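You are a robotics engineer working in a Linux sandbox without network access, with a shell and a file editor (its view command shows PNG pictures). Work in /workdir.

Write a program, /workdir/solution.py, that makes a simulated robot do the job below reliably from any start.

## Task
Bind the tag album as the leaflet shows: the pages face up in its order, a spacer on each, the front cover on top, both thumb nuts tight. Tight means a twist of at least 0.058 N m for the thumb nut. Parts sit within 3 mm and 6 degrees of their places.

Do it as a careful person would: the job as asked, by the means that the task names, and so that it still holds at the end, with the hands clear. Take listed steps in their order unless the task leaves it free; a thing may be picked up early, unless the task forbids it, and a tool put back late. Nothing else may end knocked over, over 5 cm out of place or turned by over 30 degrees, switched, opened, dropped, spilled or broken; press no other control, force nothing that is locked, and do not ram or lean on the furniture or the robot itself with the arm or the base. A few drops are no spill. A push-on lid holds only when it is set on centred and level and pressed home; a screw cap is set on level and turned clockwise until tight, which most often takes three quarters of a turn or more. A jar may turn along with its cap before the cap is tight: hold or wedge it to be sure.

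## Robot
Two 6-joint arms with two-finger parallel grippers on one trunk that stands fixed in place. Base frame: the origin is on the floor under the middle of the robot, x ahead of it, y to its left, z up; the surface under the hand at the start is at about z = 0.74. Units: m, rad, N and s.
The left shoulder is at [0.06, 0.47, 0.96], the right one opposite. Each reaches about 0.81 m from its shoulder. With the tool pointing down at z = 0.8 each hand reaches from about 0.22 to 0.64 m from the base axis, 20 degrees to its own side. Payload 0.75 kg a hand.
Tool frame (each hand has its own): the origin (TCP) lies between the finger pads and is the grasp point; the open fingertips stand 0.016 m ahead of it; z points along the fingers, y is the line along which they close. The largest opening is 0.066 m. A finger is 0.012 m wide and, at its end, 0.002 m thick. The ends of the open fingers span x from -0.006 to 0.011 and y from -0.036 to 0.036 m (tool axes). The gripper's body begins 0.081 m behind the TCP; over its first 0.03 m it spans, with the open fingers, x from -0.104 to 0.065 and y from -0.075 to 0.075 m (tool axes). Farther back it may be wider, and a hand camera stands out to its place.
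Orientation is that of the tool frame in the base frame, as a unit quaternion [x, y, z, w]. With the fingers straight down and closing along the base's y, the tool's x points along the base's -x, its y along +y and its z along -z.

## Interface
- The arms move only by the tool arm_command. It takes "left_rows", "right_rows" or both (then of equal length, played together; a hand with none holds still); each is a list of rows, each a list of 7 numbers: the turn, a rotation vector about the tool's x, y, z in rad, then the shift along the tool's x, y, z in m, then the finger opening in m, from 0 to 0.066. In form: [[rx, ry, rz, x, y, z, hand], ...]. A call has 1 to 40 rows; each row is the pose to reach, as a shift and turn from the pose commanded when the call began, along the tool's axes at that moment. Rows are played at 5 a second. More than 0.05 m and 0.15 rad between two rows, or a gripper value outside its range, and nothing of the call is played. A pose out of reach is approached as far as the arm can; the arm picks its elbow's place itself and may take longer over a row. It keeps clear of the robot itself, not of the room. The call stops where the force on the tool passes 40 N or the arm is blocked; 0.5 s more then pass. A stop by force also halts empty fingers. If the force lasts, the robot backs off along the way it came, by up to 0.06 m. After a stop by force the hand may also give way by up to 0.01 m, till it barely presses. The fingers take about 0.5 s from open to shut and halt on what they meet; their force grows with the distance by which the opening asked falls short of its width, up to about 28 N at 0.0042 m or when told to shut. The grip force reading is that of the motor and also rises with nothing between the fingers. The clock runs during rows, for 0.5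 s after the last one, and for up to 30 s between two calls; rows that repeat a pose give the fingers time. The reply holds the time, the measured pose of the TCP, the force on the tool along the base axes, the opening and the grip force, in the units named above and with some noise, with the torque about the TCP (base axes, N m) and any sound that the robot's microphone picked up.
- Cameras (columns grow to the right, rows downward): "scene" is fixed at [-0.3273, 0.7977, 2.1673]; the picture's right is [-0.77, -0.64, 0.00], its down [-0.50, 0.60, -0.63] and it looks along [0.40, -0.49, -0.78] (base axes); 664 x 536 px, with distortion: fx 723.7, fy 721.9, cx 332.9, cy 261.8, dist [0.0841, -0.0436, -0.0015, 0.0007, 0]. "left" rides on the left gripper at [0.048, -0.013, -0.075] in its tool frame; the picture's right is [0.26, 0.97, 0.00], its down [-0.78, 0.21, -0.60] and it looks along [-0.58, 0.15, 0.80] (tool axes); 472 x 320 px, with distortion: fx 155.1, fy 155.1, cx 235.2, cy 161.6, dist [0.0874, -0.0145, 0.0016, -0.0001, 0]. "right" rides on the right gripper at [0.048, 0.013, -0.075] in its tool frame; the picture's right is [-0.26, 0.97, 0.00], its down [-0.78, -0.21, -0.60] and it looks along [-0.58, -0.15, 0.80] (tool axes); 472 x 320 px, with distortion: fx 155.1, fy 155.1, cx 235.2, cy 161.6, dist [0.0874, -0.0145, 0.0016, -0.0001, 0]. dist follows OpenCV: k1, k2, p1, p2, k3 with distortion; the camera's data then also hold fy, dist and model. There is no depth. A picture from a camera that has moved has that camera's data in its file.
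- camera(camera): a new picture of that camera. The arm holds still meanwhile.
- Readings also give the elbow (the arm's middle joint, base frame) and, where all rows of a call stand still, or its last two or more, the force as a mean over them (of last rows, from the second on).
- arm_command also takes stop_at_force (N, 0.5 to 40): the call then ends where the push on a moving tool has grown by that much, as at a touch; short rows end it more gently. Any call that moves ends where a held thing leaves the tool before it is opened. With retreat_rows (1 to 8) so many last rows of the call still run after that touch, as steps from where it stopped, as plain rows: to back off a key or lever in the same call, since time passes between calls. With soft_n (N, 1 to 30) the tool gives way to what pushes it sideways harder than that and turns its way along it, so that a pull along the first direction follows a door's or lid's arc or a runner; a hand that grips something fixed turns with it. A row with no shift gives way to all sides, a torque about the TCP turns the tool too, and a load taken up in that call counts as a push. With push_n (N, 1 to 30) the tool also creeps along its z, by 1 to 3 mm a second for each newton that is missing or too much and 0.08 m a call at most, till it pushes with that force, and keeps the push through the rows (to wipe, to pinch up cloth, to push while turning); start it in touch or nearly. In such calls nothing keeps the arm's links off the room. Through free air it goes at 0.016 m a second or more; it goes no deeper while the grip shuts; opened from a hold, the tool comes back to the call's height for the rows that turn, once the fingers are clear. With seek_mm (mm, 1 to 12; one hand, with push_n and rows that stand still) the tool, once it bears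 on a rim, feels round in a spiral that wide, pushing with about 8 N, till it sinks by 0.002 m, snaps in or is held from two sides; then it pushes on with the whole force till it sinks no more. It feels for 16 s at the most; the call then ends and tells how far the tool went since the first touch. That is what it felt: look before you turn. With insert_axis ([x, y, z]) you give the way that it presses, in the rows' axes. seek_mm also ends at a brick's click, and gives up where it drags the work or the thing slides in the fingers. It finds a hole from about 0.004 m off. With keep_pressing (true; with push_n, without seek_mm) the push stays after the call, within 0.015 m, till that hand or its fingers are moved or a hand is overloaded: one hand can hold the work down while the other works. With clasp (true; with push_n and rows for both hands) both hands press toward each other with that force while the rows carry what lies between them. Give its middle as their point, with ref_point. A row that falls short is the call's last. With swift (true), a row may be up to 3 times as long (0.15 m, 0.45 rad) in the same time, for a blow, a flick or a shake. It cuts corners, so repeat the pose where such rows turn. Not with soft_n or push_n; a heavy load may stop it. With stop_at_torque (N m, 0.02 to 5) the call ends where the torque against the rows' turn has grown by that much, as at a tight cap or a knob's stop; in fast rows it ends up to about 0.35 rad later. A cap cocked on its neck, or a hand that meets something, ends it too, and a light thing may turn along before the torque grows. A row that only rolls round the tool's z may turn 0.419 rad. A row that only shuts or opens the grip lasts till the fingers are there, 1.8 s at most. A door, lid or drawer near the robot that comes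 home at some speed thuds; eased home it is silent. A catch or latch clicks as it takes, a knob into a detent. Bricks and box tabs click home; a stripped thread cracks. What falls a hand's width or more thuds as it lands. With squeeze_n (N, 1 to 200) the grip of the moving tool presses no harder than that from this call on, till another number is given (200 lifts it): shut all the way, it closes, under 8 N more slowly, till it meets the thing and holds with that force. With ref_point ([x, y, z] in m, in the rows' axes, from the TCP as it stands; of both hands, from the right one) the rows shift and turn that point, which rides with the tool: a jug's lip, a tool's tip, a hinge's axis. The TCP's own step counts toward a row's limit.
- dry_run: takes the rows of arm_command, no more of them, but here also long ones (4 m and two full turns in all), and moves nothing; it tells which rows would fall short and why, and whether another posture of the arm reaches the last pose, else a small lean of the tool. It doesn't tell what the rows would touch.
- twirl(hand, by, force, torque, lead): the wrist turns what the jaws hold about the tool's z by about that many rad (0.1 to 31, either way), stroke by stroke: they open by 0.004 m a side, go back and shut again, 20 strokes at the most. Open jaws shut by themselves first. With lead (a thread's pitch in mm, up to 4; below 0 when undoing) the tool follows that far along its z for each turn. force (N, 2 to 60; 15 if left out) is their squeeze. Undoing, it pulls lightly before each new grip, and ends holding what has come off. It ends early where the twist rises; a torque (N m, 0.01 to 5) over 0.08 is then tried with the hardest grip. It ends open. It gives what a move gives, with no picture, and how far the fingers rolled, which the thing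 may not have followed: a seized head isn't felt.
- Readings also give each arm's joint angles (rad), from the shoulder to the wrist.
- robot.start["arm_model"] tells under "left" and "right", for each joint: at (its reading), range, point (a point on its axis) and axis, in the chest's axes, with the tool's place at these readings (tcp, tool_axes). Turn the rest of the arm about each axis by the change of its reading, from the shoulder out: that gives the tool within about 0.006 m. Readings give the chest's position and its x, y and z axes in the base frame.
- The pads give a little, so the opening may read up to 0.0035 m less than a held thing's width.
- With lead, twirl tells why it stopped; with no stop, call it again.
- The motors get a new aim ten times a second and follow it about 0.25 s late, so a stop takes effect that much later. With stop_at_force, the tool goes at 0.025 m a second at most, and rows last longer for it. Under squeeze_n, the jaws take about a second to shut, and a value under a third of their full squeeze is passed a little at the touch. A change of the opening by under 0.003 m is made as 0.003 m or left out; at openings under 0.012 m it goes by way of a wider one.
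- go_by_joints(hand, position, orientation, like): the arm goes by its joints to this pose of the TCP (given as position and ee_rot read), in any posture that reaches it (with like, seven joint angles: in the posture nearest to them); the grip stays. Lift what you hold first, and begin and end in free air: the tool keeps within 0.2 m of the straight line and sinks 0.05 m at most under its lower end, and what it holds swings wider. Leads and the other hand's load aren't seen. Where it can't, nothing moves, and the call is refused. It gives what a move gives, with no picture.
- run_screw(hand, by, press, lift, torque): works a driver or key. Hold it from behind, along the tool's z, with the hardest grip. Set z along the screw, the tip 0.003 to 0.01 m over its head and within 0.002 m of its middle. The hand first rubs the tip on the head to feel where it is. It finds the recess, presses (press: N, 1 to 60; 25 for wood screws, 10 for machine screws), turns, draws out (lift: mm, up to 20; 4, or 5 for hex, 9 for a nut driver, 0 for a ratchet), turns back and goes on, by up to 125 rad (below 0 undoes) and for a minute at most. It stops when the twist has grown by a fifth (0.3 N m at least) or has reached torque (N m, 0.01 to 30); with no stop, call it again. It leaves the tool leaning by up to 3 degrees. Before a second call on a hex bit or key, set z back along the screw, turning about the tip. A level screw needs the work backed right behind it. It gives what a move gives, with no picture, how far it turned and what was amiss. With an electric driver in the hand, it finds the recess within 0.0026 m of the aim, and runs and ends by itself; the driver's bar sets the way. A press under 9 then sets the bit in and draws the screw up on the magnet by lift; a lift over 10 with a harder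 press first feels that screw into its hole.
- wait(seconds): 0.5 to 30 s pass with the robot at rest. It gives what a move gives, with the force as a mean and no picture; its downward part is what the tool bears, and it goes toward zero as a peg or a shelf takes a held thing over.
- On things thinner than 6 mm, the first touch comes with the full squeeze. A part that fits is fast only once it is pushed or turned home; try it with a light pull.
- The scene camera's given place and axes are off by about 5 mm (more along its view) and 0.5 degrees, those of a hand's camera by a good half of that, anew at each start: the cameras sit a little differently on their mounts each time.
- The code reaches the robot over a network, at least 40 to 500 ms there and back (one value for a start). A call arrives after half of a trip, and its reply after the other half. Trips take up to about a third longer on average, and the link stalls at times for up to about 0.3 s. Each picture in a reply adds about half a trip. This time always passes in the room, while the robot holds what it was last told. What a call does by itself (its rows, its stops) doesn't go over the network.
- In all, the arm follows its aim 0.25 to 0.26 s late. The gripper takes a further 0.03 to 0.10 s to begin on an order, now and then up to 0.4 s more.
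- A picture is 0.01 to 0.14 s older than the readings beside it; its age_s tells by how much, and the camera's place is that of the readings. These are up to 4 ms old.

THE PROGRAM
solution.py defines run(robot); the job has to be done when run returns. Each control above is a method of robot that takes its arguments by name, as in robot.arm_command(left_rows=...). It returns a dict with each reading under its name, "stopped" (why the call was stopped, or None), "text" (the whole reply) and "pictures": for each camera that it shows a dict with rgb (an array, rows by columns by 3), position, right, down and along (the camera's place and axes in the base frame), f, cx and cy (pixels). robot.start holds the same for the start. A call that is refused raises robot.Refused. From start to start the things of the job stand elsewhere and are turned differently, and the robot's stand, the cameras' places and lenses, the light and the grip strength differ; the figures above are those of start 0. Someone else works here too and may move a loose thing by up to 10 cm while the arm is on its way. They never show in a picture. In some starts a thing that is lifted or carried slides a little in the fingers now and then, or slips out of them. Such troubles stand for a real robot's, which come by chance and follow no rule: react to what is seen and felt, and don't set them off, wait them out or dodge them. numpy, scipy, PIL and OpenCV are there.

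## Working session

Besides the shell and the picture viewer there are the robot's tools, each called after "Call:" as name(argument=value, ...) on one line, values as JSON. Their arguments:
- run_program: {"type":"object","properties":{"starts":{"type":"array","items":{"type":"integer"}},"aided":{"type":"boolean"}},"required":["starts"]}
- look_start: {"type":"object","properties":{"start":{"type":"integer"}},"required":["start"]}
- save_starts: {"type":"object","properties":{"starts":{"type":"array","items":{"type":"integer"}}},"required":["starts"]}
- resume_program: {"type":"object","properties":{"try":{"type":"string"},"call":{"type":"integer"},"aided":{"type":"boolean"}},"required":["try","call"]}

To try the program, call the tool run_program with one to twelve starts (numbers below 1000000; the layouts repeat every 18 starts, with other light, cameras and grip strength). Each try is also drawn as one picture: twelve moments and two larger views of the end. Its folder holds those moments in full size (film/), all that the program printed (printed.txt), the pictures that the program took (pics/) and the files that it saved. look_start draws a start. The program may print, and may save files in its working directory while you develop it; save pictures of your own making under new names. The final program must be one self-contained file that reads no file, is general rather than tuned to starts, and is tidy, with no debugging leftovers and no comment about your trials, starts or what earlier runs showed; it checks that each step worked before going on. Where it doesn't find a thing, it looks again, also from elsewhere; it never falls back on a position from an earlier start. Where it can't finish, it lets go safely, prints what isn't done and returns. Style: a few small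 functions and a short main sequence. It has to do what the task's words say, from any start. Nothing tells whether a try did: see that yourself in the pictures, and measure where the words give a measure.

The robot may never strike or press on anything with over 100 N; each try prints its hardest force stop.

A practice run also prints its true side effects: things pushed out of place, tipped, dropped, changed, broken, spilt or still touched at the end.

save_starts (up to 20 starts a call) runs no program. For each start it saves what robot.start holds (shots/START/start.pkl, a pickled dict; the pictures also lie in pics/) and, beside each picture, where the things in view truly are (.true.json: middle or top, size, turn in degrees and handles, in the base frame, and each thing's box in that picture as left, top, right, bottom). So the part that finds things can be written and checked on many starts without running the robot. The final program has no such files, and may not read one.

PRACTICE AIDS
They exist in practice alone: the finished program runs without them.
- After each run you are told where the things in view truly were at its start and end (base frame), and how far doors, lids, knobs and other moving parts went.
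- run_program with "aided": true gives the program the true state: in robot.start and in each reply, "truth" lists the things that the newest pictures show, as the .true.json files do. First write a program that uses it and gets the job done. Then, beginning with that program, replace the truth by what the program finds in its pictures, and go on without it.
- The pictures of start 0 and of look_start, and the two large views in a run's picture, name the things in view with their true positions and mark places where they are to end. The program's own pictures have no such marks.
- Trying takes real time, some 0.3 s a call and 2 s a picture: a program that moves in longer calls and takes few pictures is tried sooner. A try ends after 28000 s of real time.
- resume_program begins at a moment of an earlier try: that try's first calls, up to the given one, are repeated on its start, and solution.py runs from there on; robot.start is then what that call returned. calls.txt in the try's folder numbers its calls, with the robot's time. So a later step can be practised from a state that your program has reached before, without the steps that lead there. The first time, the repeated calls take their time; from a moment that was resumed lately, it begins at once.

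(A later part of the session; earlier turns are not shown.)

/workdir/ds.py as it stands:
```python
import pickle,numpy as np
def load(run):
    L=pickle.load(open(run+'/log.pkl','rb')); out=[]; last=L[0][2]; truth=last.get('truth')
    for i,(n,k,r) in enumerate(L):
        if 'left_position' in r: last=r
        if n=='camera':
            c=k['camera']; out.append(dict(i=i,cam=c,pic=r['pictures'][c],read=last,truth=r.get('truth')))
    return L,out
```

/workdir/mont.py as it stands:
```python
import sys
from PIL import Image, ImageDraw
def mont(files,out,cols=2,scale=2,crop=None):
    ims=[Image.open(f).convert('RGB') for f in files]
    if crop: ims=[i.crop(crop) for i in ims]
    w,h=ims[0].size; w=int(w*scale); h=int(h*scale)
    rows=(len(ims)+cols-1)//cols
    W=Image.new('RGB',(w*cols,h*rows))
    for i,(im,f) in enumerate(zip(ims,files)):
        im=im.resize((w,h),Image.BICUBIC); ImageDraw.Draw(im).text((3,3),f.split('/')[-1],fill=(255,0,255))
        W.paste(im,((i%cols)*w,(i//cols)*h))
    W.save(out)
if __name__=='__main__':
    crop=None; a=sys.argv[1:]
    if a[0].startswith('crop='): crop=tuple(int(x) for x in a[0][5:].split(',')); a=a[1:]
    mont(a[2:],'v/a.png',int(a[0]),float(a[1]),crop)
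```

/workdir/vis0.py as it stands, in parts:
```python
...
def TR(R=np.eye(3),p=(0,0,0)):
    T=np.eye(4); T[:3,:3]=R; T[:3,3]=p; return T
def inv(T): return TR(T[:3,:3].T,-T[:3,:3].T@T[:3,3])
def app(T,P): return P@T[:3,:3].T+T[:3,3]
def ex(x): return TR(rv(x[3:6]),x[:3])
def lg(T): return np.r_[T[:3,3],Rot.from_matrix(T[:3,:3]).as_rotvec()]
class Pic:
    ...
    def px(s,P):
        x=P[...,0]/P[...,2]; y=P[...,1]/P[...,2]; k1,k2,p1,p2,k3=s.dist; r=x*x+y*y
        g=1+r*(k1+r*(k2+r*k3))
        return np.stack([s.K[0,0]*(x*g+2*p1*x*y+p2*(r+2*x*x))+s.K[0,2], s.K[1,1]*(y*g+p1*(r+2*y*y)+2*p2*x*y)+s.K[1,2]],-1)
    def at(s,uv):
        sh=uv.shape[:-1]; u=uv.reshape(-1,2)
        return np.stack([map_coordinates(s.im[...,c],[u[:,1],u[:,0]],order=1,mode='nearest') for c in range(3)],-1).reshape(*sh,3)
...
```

Call:
save_starts(starts=[18,19,23,40,77,101,222,345,1000,5003,77777,123456])

```text
shots/18: start.pkl, pics/000_scene.true.json, pics/000_right.true.json, pics/000_left.true.json
shots/19: start.pkl, pics/000_scene.true.json, pics/000_right.true.json, pics/000_left.true.json
shots/23: start.pkl, pics/000_scene.true.json, pics/000_right.true.json, pics/000_left.true.json
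shots/40: start.pkl, pics/000_scene.true.json, pics/000_right.true.json, pics/000_left.true.json
shots/77: start.pkl, pics/000_scene.true.json, pics/000_right.true.json, pics/000_left.true.json
shots/101: start.pkl, pics/000_scene.true.json, pics/000_right.true.json, pics/000_left.true.json
shots/222: start.pkl, pics/000_scene.true.json, pics/000_right.true.json, pics/000_left.true.json
shots/345: start.pkl, pics/000_scene.true.json, pics/000_right.true.json, pics/000_left.true.json
shots/1000: start.pkl, pics/000_scene.true.json, pics/000_right.true.json, pics/000_left.true.json
shots/5003: start.pkl, pics/000_scene.true.json, pics/000_right.true.json, pics/000_left.true.json
shots/77777: start.pkl, pics/000_scene.true.json, pics/000_right.true.json, pics/000_left.true.json
shots/123456: start.pkl, pics/000_scene.true.json, pics/000_right.true.json, pics/000_left.true.json
```

```bash
cd /workdir; python3 mont.py 4 0.7 $(for s in 18 19 23 40 77 101 222 345 1000 5003 77777 123456; do echo shots/$s/pics/000_scene.png; done); python3 - <<'E'
import pickle
for s in list(range(18)):
    d=pickle.load(open(f'/workdir/shots/{s}/start.pkl','rb')); print(s,d['left_width'],d['right_width'],d['chest position'],end='; ')
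import json
for s in (0,18,19,1,23,5,77):
    print(s,[(t['name'][:4],t['centre'][:2],t['yaw']) for t in json.load(open(f'/workdir/shots/{s}/pics/000_scene.true.json'))['things'] if t['name'] in('back cover','thumb nut','leaflet')])
E
```

```text
0 0.0659 0.0659 [0.0, -0.0001, 0.9601]; 1 0.0659 0.0659 [-0.0001, 0.0001, 0.9603]; 2 0.0659 0.0659 [-0.0, 0.0, 0.96]; 3 0.0659 0.0659 [0.0001, -0.0, 0.9602]; 4 0.066 0.066 [-0.0001, -0.0001, 0.9599]; 5 0.066 0.066 [0.0002, -0.0001, 0.9597]; 6 0.0661 0.0661 [0.0, 0.0002, 0.9599]; 7 0.0659 0.0659 [-0.0, -0.0001, 0.9601]; 8 0.066 0.066 [0.0001, -0.0, 0.9599]; 9 0.0659 0.0659 [0.0001, 0.0, 0.96]; 10 0.0659 0.0659 [0.0001, -0.0001, 0.96]; 11 0.0659 0.0659 [0.0001, -0.0002, 0.9601]; 12 0.066 0.066 [-0.0, -0.0001, 0.96]; 13 0.0661 0.0661 [0.0, 0.0001, 0.9599]; 14 0.066 0.066 [0.0001, -0.0002, 0.9599]; 15 0.0661 0.0661 [0.0, -0.0001, 0.9601]; 16 0.0661 0.0661 [-0.0, 0.0002, 0.96]; 17 0.0661 0.0661 [-0.0001, -0.0001, 0.9601]; 0 [('back', [0.538, 0.015], -88.0), ('thum', [0.55, -0.205], 90.0), ('thum', [0.602, -0.205], 90.0)]
18 [('back', [0.538, 0.015], -88.0), ('thum', [0.55, -0.205], 90.0), ('thum', [0.602, -0.205], 90.0)]
19 [('back', [0.42, 0.038], -112.0), ('thum', [0.499, -0.145], -128.0), ('thum', [0.545, -0.132], -131.0)]
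1 [('back', [0.42, 0.038], -112.0), ('thum', [0.499, -0.145], -128.0), ('thum', [0.545, -0.132], -131.0)]
23 [('back', [0.51, -0.022], 19.0), ('thum', [0.55, -0.205], 90.0), ('thum', [0.602, -0.205], 90.0)]
5 [('back', [0.51, -0.022], 19.0), ('thum', [0.55, -0.205], 90.0), ('thum', [0.602, -0.205], 90.0)]
77 [('back', [0.51, -0.022], 19.0), ('thum', [0.55, -0.205], 90.0), ('thum', [0.602, -0.205], 90.0)]
```

View /workdir/v/a.png

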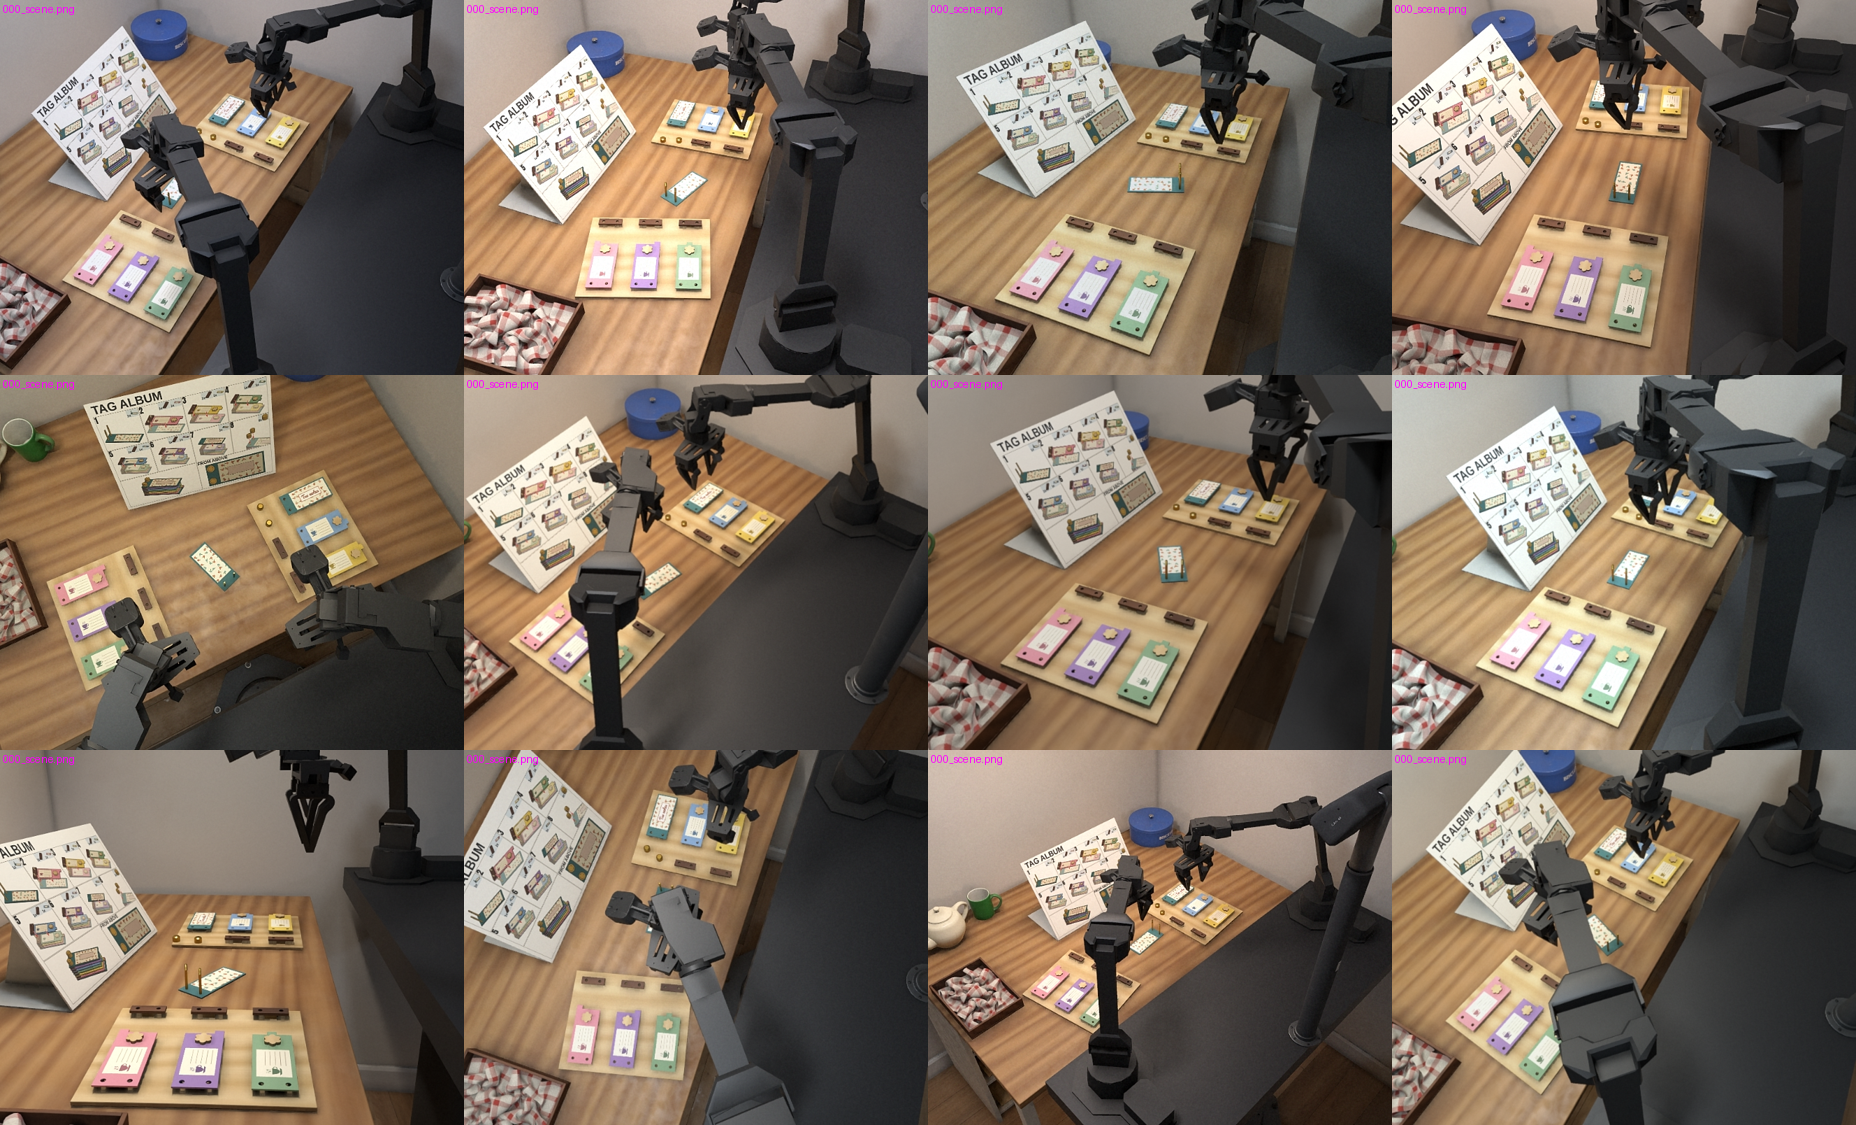

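```bash
cd /workdir; cat > t9.py <<'E'
from ba import *
L,D=load('runs/004_start4')
ims=[]
for h in('left','right'):
    A=np.stack([d['pic']['rgb'] for d in D if d['cam']==h]).astype(np.float32)
    m=np.percentile(A,70,axis=0)[90:230,130:350]
    im=cv2.resize((np.sqrt(m/255)*300).clip(0,255).astype(np.uint8),None,fx=7,fy=7,interpolation=cv2.INTER_CUBIC)
    d=[d for d in D if d['cam']==h][0]; p=Pic(d['pic']); M=inv(TR(Rot.from_quat(d['read'][h+'_ee_rot']).as_matrix(),d['read'][h+'_position']))@p.T
    for y in(-.033,.033):
        for x in(-.006,0,.006):
            for z in (0.016,0.006,-0.004):
                u=p.px(app(inv(M),np.array([x,y,z]))); cv2.circle(im,tuple(((u-[130,90]+.5)*7).astype(int)),3,(255,0,0) if z>0.01 else (0,255,0),-1)
    ims.append(im[:750])
cv2.imwrite('v/a.png',np.vstack(ims)[...,::-1])
E
python3 t9.py
```

```text
(no output)
```

View /workdir/v/a.png

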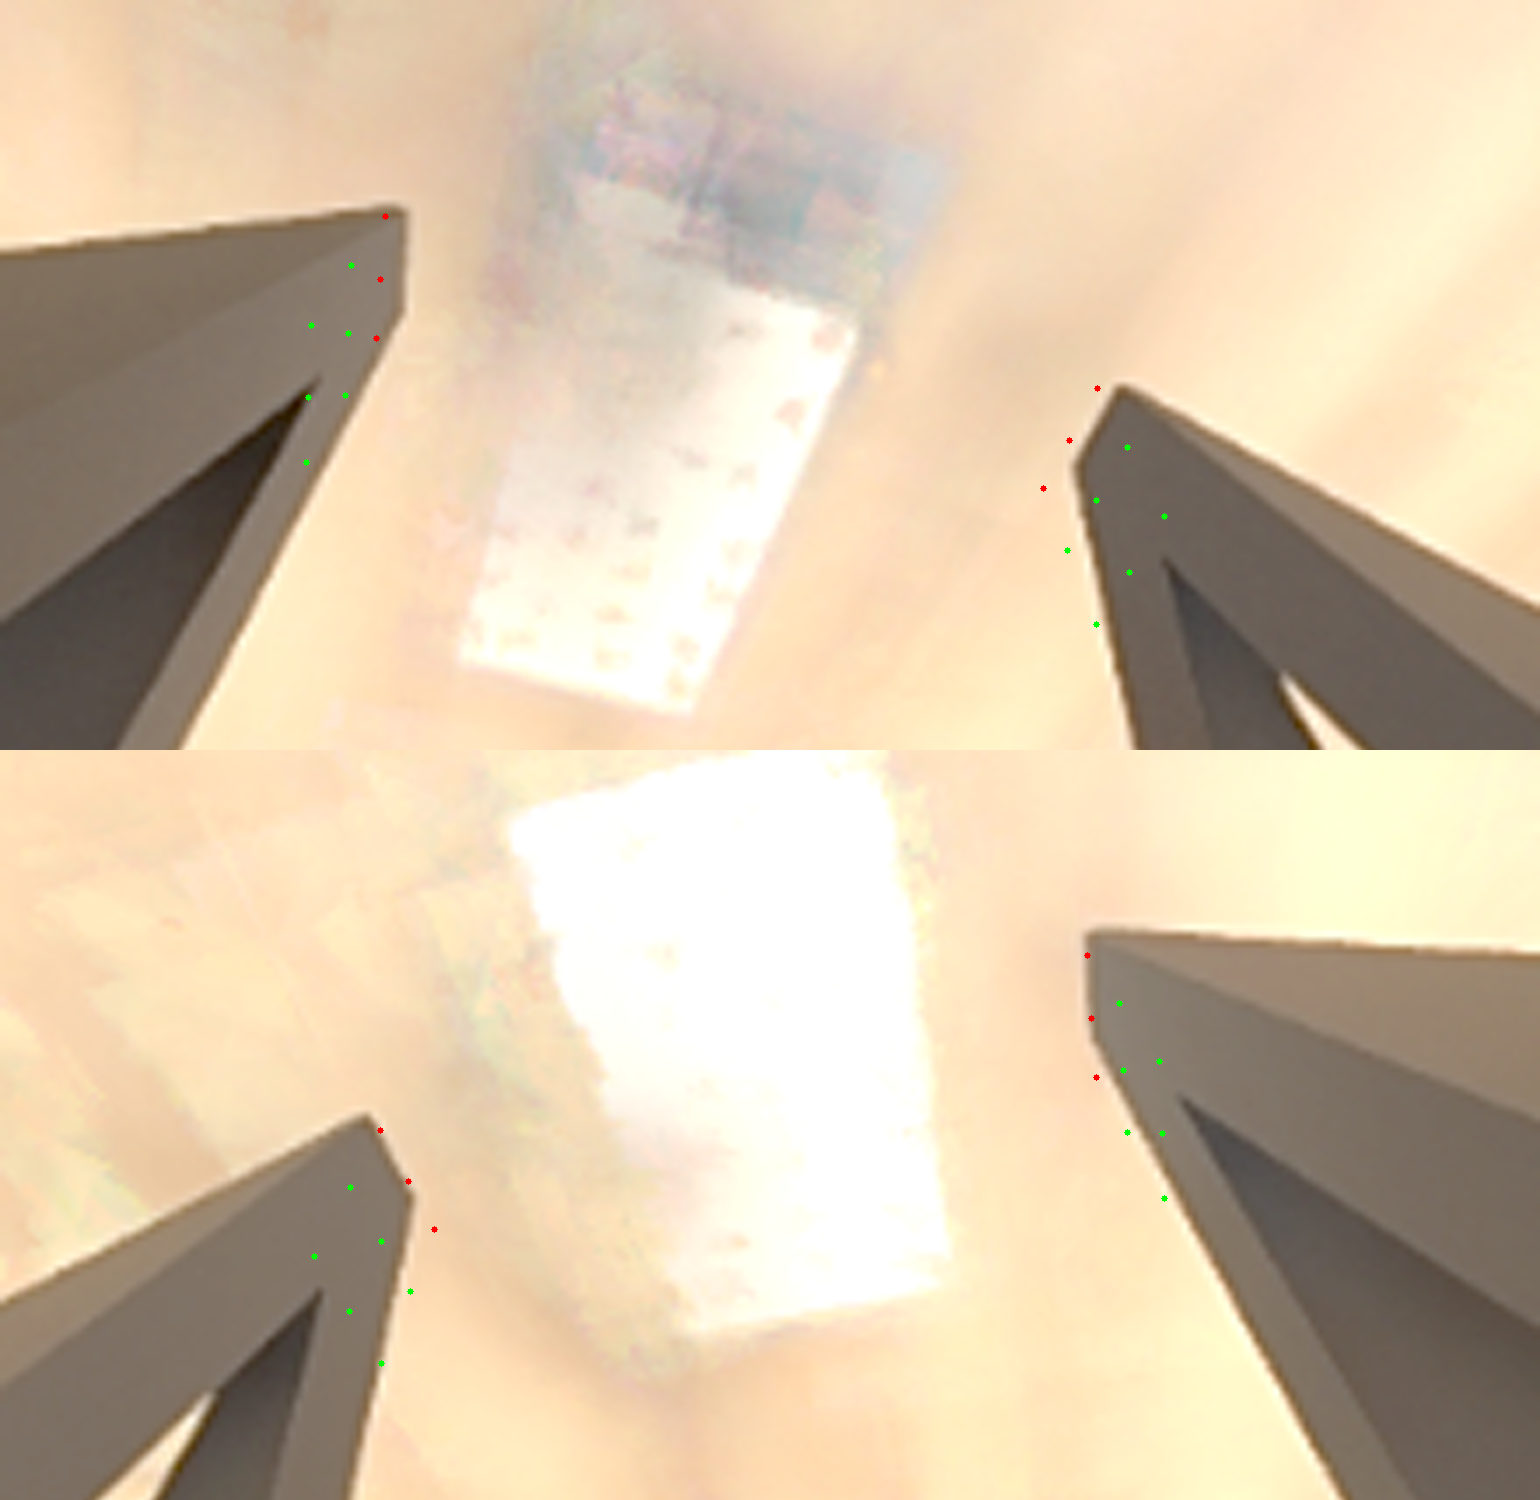

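```bash
cd /workdir; cat > t10.py <<'E'
from ba import *
import glob,os
from scipy.sparse import lil_matrix
S=sorted(int(os.path.basename(s)) for s in glob.glob('shots/*'))
P=[]
for s in S:
    d=pickle.load(open(f'shots/{s}/start.pkl','rb'))
    for h in('left','right'):
        p=Pic(d['pictures'][h]); M=inv(TR(Rot.from_quat(d[h+'_ee_rot']).as_matrix(),d[h+'_position']))@p.T
        P.append((s,h,p,M))
MM={h:np.mean([lg(x[3]) for x in P if x[1]==h],0) for h in('left','right')}
for h in MM: print(h,np.round(MM[h],5).tolist(),np.std([lg(x[3]) for x in P if x[1]==h],0)*1e3)
def fm(g):
    xa,xb,ya,ax,ay,bx=g; out=[];t=np.linspace(0.1,1,10)[:,None]; u=np.linspace(.25,.75,6)[:,None]
    for s in(-1,1):
        A=np.array([xa,s*ya,16]); B=np.array([xb,s*33,16]); A0=np.array([xa,s*33,16])
        dA=np.array([ax,s*ay,-1]); dB=np.array([bx,0,-1])
        out+=[np.c_[A+dA*t*20,np.tile(dA,(10,1)),np.full(10,s)],np.c_[B+dB*t*20,np.tile(-dB,(10,1)),np.full(10,s)],np.c_[B+(A0-B)*u,np.tile([1,0,0],(6,1)),np.full(6,s)]]
    E=np.vstack(out); E[:,:3]*=1e-3; return E
def geo(p,E,M):
    T=inv(M); uv=p.px(app(T,E[:,:3])); d=p.px(app(T,E[:,:3]+E[:,3:6]*1e-4))-uv; d/=np.linalg.norm(d,axis=1)[:,None]
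    return uv,np.c_[d[:,1],-d[:,0]]*-E[:,6:7]
g=np.array([5,-5,35,0.2,0.4,-0.2]); X=np.zeros((len(P),6)); meas=[]
def lum(p,uv): return p.at(uv).mean(-1)
for i,(s,h,p,_) in enumerate(P):
    E=fm(g); uv,n=geo(p,E,ex(MM[h])); sh=np.stack(np.meshgrid(np.arange(-22,23),np.arange(-22,23)),-1).reshape(-1,1,2); m=uv.copy()
    for sg in(-1,1):
        k=E[:,6]==sg; sc=(np.log(lum(p,uv[k]+sh+n[k]*2)+20)-np.log(lum(p,uv[k]+sh-n[k]*2)+20)).sum(1); m[k]+=sh[sc.argmax(),0]
    X[i]=least_squares(lambda x:np.r_[(geo(p,E,ex(x)@ex(MM[h]))[0]-m).ravel(),x/([.003]*3+[.003]*3)],np.zeros(6)).x
mount=lambda x,h:TR(p=x[:3])@ex(MM[h])@ex(np.r_[0,0,0,x[3:]])
for i in range(len(P)): X[i,:3]=(ex(X[i])@ex(MM[P[i][1]]))[:3,3]-MM[P[i][1]][:3]; X[i,3:]=0
for reach in(5,3,2,2):
    meas=[]
    for i,(s,h,p,_) in enumerate(P):
        uv,n=geo(p,fm(g),mount(X[i],h)); t=np.arange(-reach-2,reach+2.1,.25); I=lum(p,uv[:,None]+n[:,None]*t[:,None]); G_=I[:,6:]-I[:,:-6]; w=np.maximum(G_-0.5*G_.max(1,keepdims=True),0)
        meas.append((uv+n*((w*t[3:-3]).sum(1)/(w.sum(1)+1e-6))[:,None],n,G_.max(1)>25))
    def f(x):
        E=fm(x[:6]); return np.concatenate([np.r_[((geo(p,E,mount(x[6+6*i:][:6],h))[0]-meas[i][0])*meas[i][1]).sum(1)*meas[i][2],x[6+6*i:][:6]/([.003]*3+[.005]*3)*0.3] for i,(s,h,p,_) in enumerate(P)])
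    n=58; Sp=lil_matrix((n*len(P),6+6*len(P))); Sp[:,:6]=1
    for a in range(len(P)): Sp[a*n:(a+1)*n,6+6*a:12+6*a]=1
    r=least_squares(f,np.r_[g,X.ravel()],jac_sparsity=Sp,loss='soft_l1',f_scale=0.5,x_scale=np.r_[1,1,1,.1,.1,.1,[.002]*X.size],max_nfev=40); g=r.x[:6]; X=r.x[6:].reshape(-1,6)
    print(g,np.median(np.abs(r.fun)),'mean',X.mean(0)*1e3,'std',X.std(0)*1e3,'max',np.abs(X).max(0)*1e3)
print([(P[i][:2],X[i]*1e3) for i in range(len(P)) if P[i][0]==4]); print(np.sort(np.abs(r.fun.reshape(len(P),-1)).mean(1))[-5:])
for h in MM: print(h,X[[x[1]==h for x in P]].mean(0)*1e3)
E
time python3 t10.py
cat > t11.py <<'E'
from ba import *
import glob,os,json
S=sorted(int(os.path.basename(s)) for s in glob.glob('shots/*'))
C={}
for s in S:
    d=pickle.load(open(f'shots/{s}/start.pkl','rb')); TT={}
    for c in('scene','left','right'):
        for t in json.load(open(f'shots/{s}/pics/000_{c}.true.json'))['things']: TT[t['name'],tuple(t['centre'])]=t
    TT=list(TT.values()); p=Pic(d['pictures']['scene'])
    def col(T,pts):
        uv=p.px(app(inv(p.T)@T,np.array(pts)*1e-3)); 
        return np.median(p.at(uv),0)
    print(s,p.rgb.shape, end=' ')
    break
E
```

```text
left [0.04815, -0.0128, -0.07374, -0.54379, -0.41782, 1.26464] [0.49 0.41 0.16 1.51 1.51 1.13]
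right [0.04827, 0.01282, -0.07469, -0.44763, -0.58255, 1.75949] [0.51 0.36 0.15 1.71 1.3  1.05]
[-10.73 -10.11  67.94   0.73  -1.35  -0.22] 0.0 mean [ 1.35 -1.11 -3.96 -0.05  0.45  1.96] std [12.57  8.49 13.9  26.46 33.31 26.11] max [ 39.84  22.16  48.95 129.62 168.03 102.96]
[-13.09 -11.7   76.69   0.96  -1.93  -0.14] 0.0 mean [ 0.53 -1.19 -2.2  -0.59  0.33  1.68] std [10.39  7.79 10.83 23.49  5.59 28.93] max [ 49.19  17.45  52.58 141.94  37.36 132.88]
[-20.27 -12.59 102.67   1.42  -3.36  -0.03] 0.0 mean [ 1.13 -0.85 -2.61  0.47 -0.46  1.79] std [10.43  7.66 11.67 35.38  5.1  27.41] max [ 47.83  16.4   54.69 233.71  26.8  111.07]
[-24.25 -14.76 116.93   2.07  -5.45   0.03] 0.0 mean [ 1.57 -1.25 -1.67 -3.01 -0.83 -0.12] std [10.91  8.08 12.6  36.77 14.65 25.83] max [ 44.08  23.65  48.   182.71  94.17 115.22]
[((4, 'left'), array([-0.03,  8.3 , -0.67,  1.57, -0.41, 36.83])), ((4, 'right'), array([-8.2 , -7.92, 12.96,  3.63,  4.52, -4.16]))]
[0.51 0.55 0.75 0.75 0.77]
left [-0.1   1.27 -2.77 -6.12 -0.79 10.55]
right [  3.24  -3.77  -0.57   0.1   -0.87 -10.79]
real	0m15.188s
user	0m15.081s
sys	0m0.196s
```

```bash
cd /workdir; ls; cat dev.py ds.py kin.py ctl.py vis0.py mont.py
```

```text
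__pycache__
ba.pkl
ba.py
ctl.py
dev.py
ds.py
kin.py
mont.py
pics
runs
shots
solution.py
start0
t1.py
t1.txt
t10.py
t11.py
t2.py
t3.py
t4.py
t5.py
t6.py
t7.py
t8.py
t9.py
v
vis0.py
import pickle, numpy as np
class Logged:
    """Development proxy: records every call and reply."""
    def __init__(s,robot):
        s._r=robot; s.start=robot.start; s.Refused=robot.Refused; s.log=[('start',{},s._clean(robot.start))]; s.extra=None
    def _clean(s,r):
        return {k:(v if k!='pictures' else {a:dict(b) for a,b in v.items()}) for k,v in r.items()}
    def __getattr__(s,n):
        f=getattr(s._r,n)
        def g(**k):
            r=f(**k); c=s._clean(r)
            if s.extra: c['extra']=s.extra()
            s.log.append((n,k,c)); return r
        return g
    def note(s,tag,**k): s.log.append(('note',dict(tag=tag,**k),{}))
    def save(s): pickle.dump(s.log,open('log.pkl','wb'))
import pickle,numpy as np
def load(run):
    L=pickle.load(open(run+'/log.pkl','rb')); out=[]; last=L[0][2]; truth=last.get('truth')
    for i,(n,k,r) in enumerate(L):
        if 'left_position' in r: last=r
        if n=='camera':
            c=k['camera']; out.append(dict(i=i,cam=c,pic=r['pictures'][c],read=last,truth=r.get('truth')))
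    return L,out
import numpy as np
from scipy.spatial.transform import Rotation as Rot
IDX=[0,1,3,4,5,6]
def rv(v): return Rot.from_rotvec(v).as_matrix()
class Kin:
    def __init__(s,start,h):
        m=start['arm_model'][h]; c=np.array(start['chest position'])
        s.at=np.array(m['at'])[IDX]; s.pt=np.array(m['point'])[IDX]+c
        s.ax=np.array(m['axis'])[IDX]; s.ax/=np.linalg.norm(s.ax,axis=1)[:,None]
        s.p=np.array(m['tcp'])+c; s.R=Rot.from_matrix(np.array(m['tool_axes']).T).as_matrix()
    def fk(s,q,jac=False):
        R=np.eye(3); t=np.zeros(3); A=[];P=[]
        for i in range(6):
            A.append(R@s.ax[i]); P.append(R@s.pt[i]+t)
            Ri=rv(s.ax[i]*(q[i]-s.at[i])); t=t+R@(s.pt[i]-Ri@s.pt[i]); R=R@Ri
        p=R@s.p+t; Rt=R@s.R
        if not jac: return p,Rt
        A=np.array(A);P=np.array(P)
        return p,Rt,np.vstack([np.cross(A,p-P).T,A.T])
    def ik(s,p,R,q):
        q=np.array(q,float)
        for _ in range(30):
            p1,R1,J=s.fk(q,True); e=np.r_[p-p1,Rot.from_matrix(R@R1.T).as_rotvec()]
            q+=np.linalg.solve(J.T@J+1e-8*np.eye(6),J.T@e)
            if np.abs(e).max()<1e-7: break
        return q
import numpy as np
from scipy.spatial.transform import Rotation as Rot
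from kin import *
def down(yaw): return rv([0,0,yaw])@np.diag([-1.,1,-1])
def logR(R): return Rot.from_matrix(R).as_rotvec()
class Arm:
    def __init__(s,robot,h):
        s.robot=robot; s.h=h; s.K=Kin(robot.start,h); s.w=0.066
        s.read(robot.start); s.cmd=s.q.copy()
        s.half=np.array([3,21.5,8.5,4,4.3,4])*1e-3; s.mid=np.array([0,-12.5,4.5,0,-6,0])*1e-3
    def read(s,r):
        h=s.h; s.r=r
        s.p=np.array(r[h+'_position']); s.R=Rot.from_quat(r[h+'_ee_rot']).as_matrix()
        s.q=s.K.ik(s.p,s.R,np.array(r[h+'_joint angles'])[IDX])
    def move(s,p,R,v=0.025,comp=True,hold=1,**kw):
        p=np.array(p); d=p-s.p; a=logR(R@s.R.T)
        n=int(max(np.linalg.norm(d)/v,np.linalg.norm(a)/0.1))+1
        p0,R0=s.K.fk(s.cmd); rows=[]; q=s.q; c=s.cmd.copy(); sg=np.zeros(6); q0=s.q.copy()
        for i in range(1,n+1):
            q1=s.K.ik(s.p+d*i/n,rv(a*i/n)@s.R,q)
            mv=np.abs(q1-q)>3e-4; sg=np.where(mv,np.sign(q1-q),sg)
            c=np.where(mv,q1+s.mid+sg*s.half,c); q=np.where(mv,q1,q)
            pc,Rc=s.K.fk(c); rows.append([float(x) for x in (*logR(R0.T@Rc),*(R0.T@(pc-p0)),s.w)])
        r=s.robot.arm_command(**{s.h+'_rows':rows+rows[-1:]*hold},**kw)
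        s.cmd=c; s.read(r); lag=c-s.q
        if hasattr(s.robot,'note'): s.robot.note('lag',h=s.h,lag=lag,sg=sg,q=s.q,q0=q0,want=q,err=s.p-p)
        moved=(sg!=0)&(np.abs(s.q-q0)>2e-3)
        s.mid=np.where(moved,lag-sg*s.half,np.clip(s.mid,lag-s.half,lag+s.half))
        if r['stopped']: print('stopped',r['stopped'])
        return r
import numpy as np, cv2
from scipy.spatial.transform import Rotation as Rot
from scipy.ndimage import map_coordinates
def rv(v): return Rot.from_rotvec(v).as_matrix()
def TR(R=np.eye(3),p=(0,0,0)):
    T=np.eye(4); T[:3,:3]=R; T[:3,3]=p; return T
def inv(T): return TR(T[:3,:3].T,-T[:3,:3].T@T[:3,3])
def app(T,P): return P@T[:3,:3].T+T[:3,3]
def ex(x): return TR(rv(x[3:6]),x[:3])
def lg(T): return np.r_[T[:3,3],Rot.from_matrix(T[:3,:3]).as_rotvec()]
class Pic:
    def __init__(s,d):
        s.d=d; s.rgb=np.asarray(d['rgb']); s.im=s.rgb.astype(np.float32)
        s.T=TR(Rot.from_matrix(np.c_[d['right'],d['down'],d['along']]).as_matrix(),d['position'])
        s.K=np.array([[d['f'],0,d['cx']],[0,d['fy'],d['cy']],[0,0,1]]); s.dist=np.array(d['dist'],float)
    def px(s,P):
        x=P[...,0]/P[...,2]; y=P[...,1]/P[...,2]; k1,k2,p1,p2,k3=s.dist; r=x*x+y*y
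        g=1+r*(k1+r*(k2+r*k3))
        return np.stack([s.K[0,0]*(x*g+2*p1*x*y+p2*(r+2*x*x))+s.K[0,2], s.K[1,1]*(y*g+p1*(r+2*y*y)+2*p2*x*y)+s.K[1,2]],-1)
    def at(s,uv):
        sh=uv.shape[:-1]; u=uv.reshape(-1,2)
        return np.stack([map_coordinates(s.im[...,c],[u[:,1],u[:,0]],order=1,mode='nearest') for c in range(3)],-1).reshape(*sh,3)
    def rect(s,Tco,xr,yr,z,res=0.0002):
        X,Y=np.meshgrid(np.arange(*xr,res),np.arange(yr[1],yr[0],-res))
        uv=s.px(app(Tco,np.stack([X,Y,X*0+z],-1))).astype(np.float32)
        return cv2.remap(s.rgb,uv[...,0],uv[...,1],cv2.INTER_CUBIC)
import sys
from PIL import Image, ImageDraw
def mont(files,out,cols=2,scale=2,crop=None):
    ims=[Image.open(f).convert('RGB') for f in files]
    if crop: ims=[i.crop(crop) for i in ims]
    w,h=ims[0].size; w=int(w*scale); h=int(h*scale)
    rows=(len(ims)+cols-1)//cols
    W=Image.new('RGB',(w*cols,h*rows))
    for i,(im,f) in enumerate(zip(ims,files)):
        im=im.resize((w,h),Image.BICUBIC); ImageDraw.Draw(im).text((3,3),f.split('/')[-1],fill=(255,0,255))
        W.paste(im,((i%cols)*w,(i//cols)*h))
    W.save(out)
if __name__=='__main__':
    crop=None; a=sys.argv[1:]
    if a[0].startswith('crop='): crop=tuple(int(x) for x in a[0][5:].split(',')); a=a[1:]
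    mont(a[2:],'v/a.png',int(a[0]),float(a[1]),crop)
```

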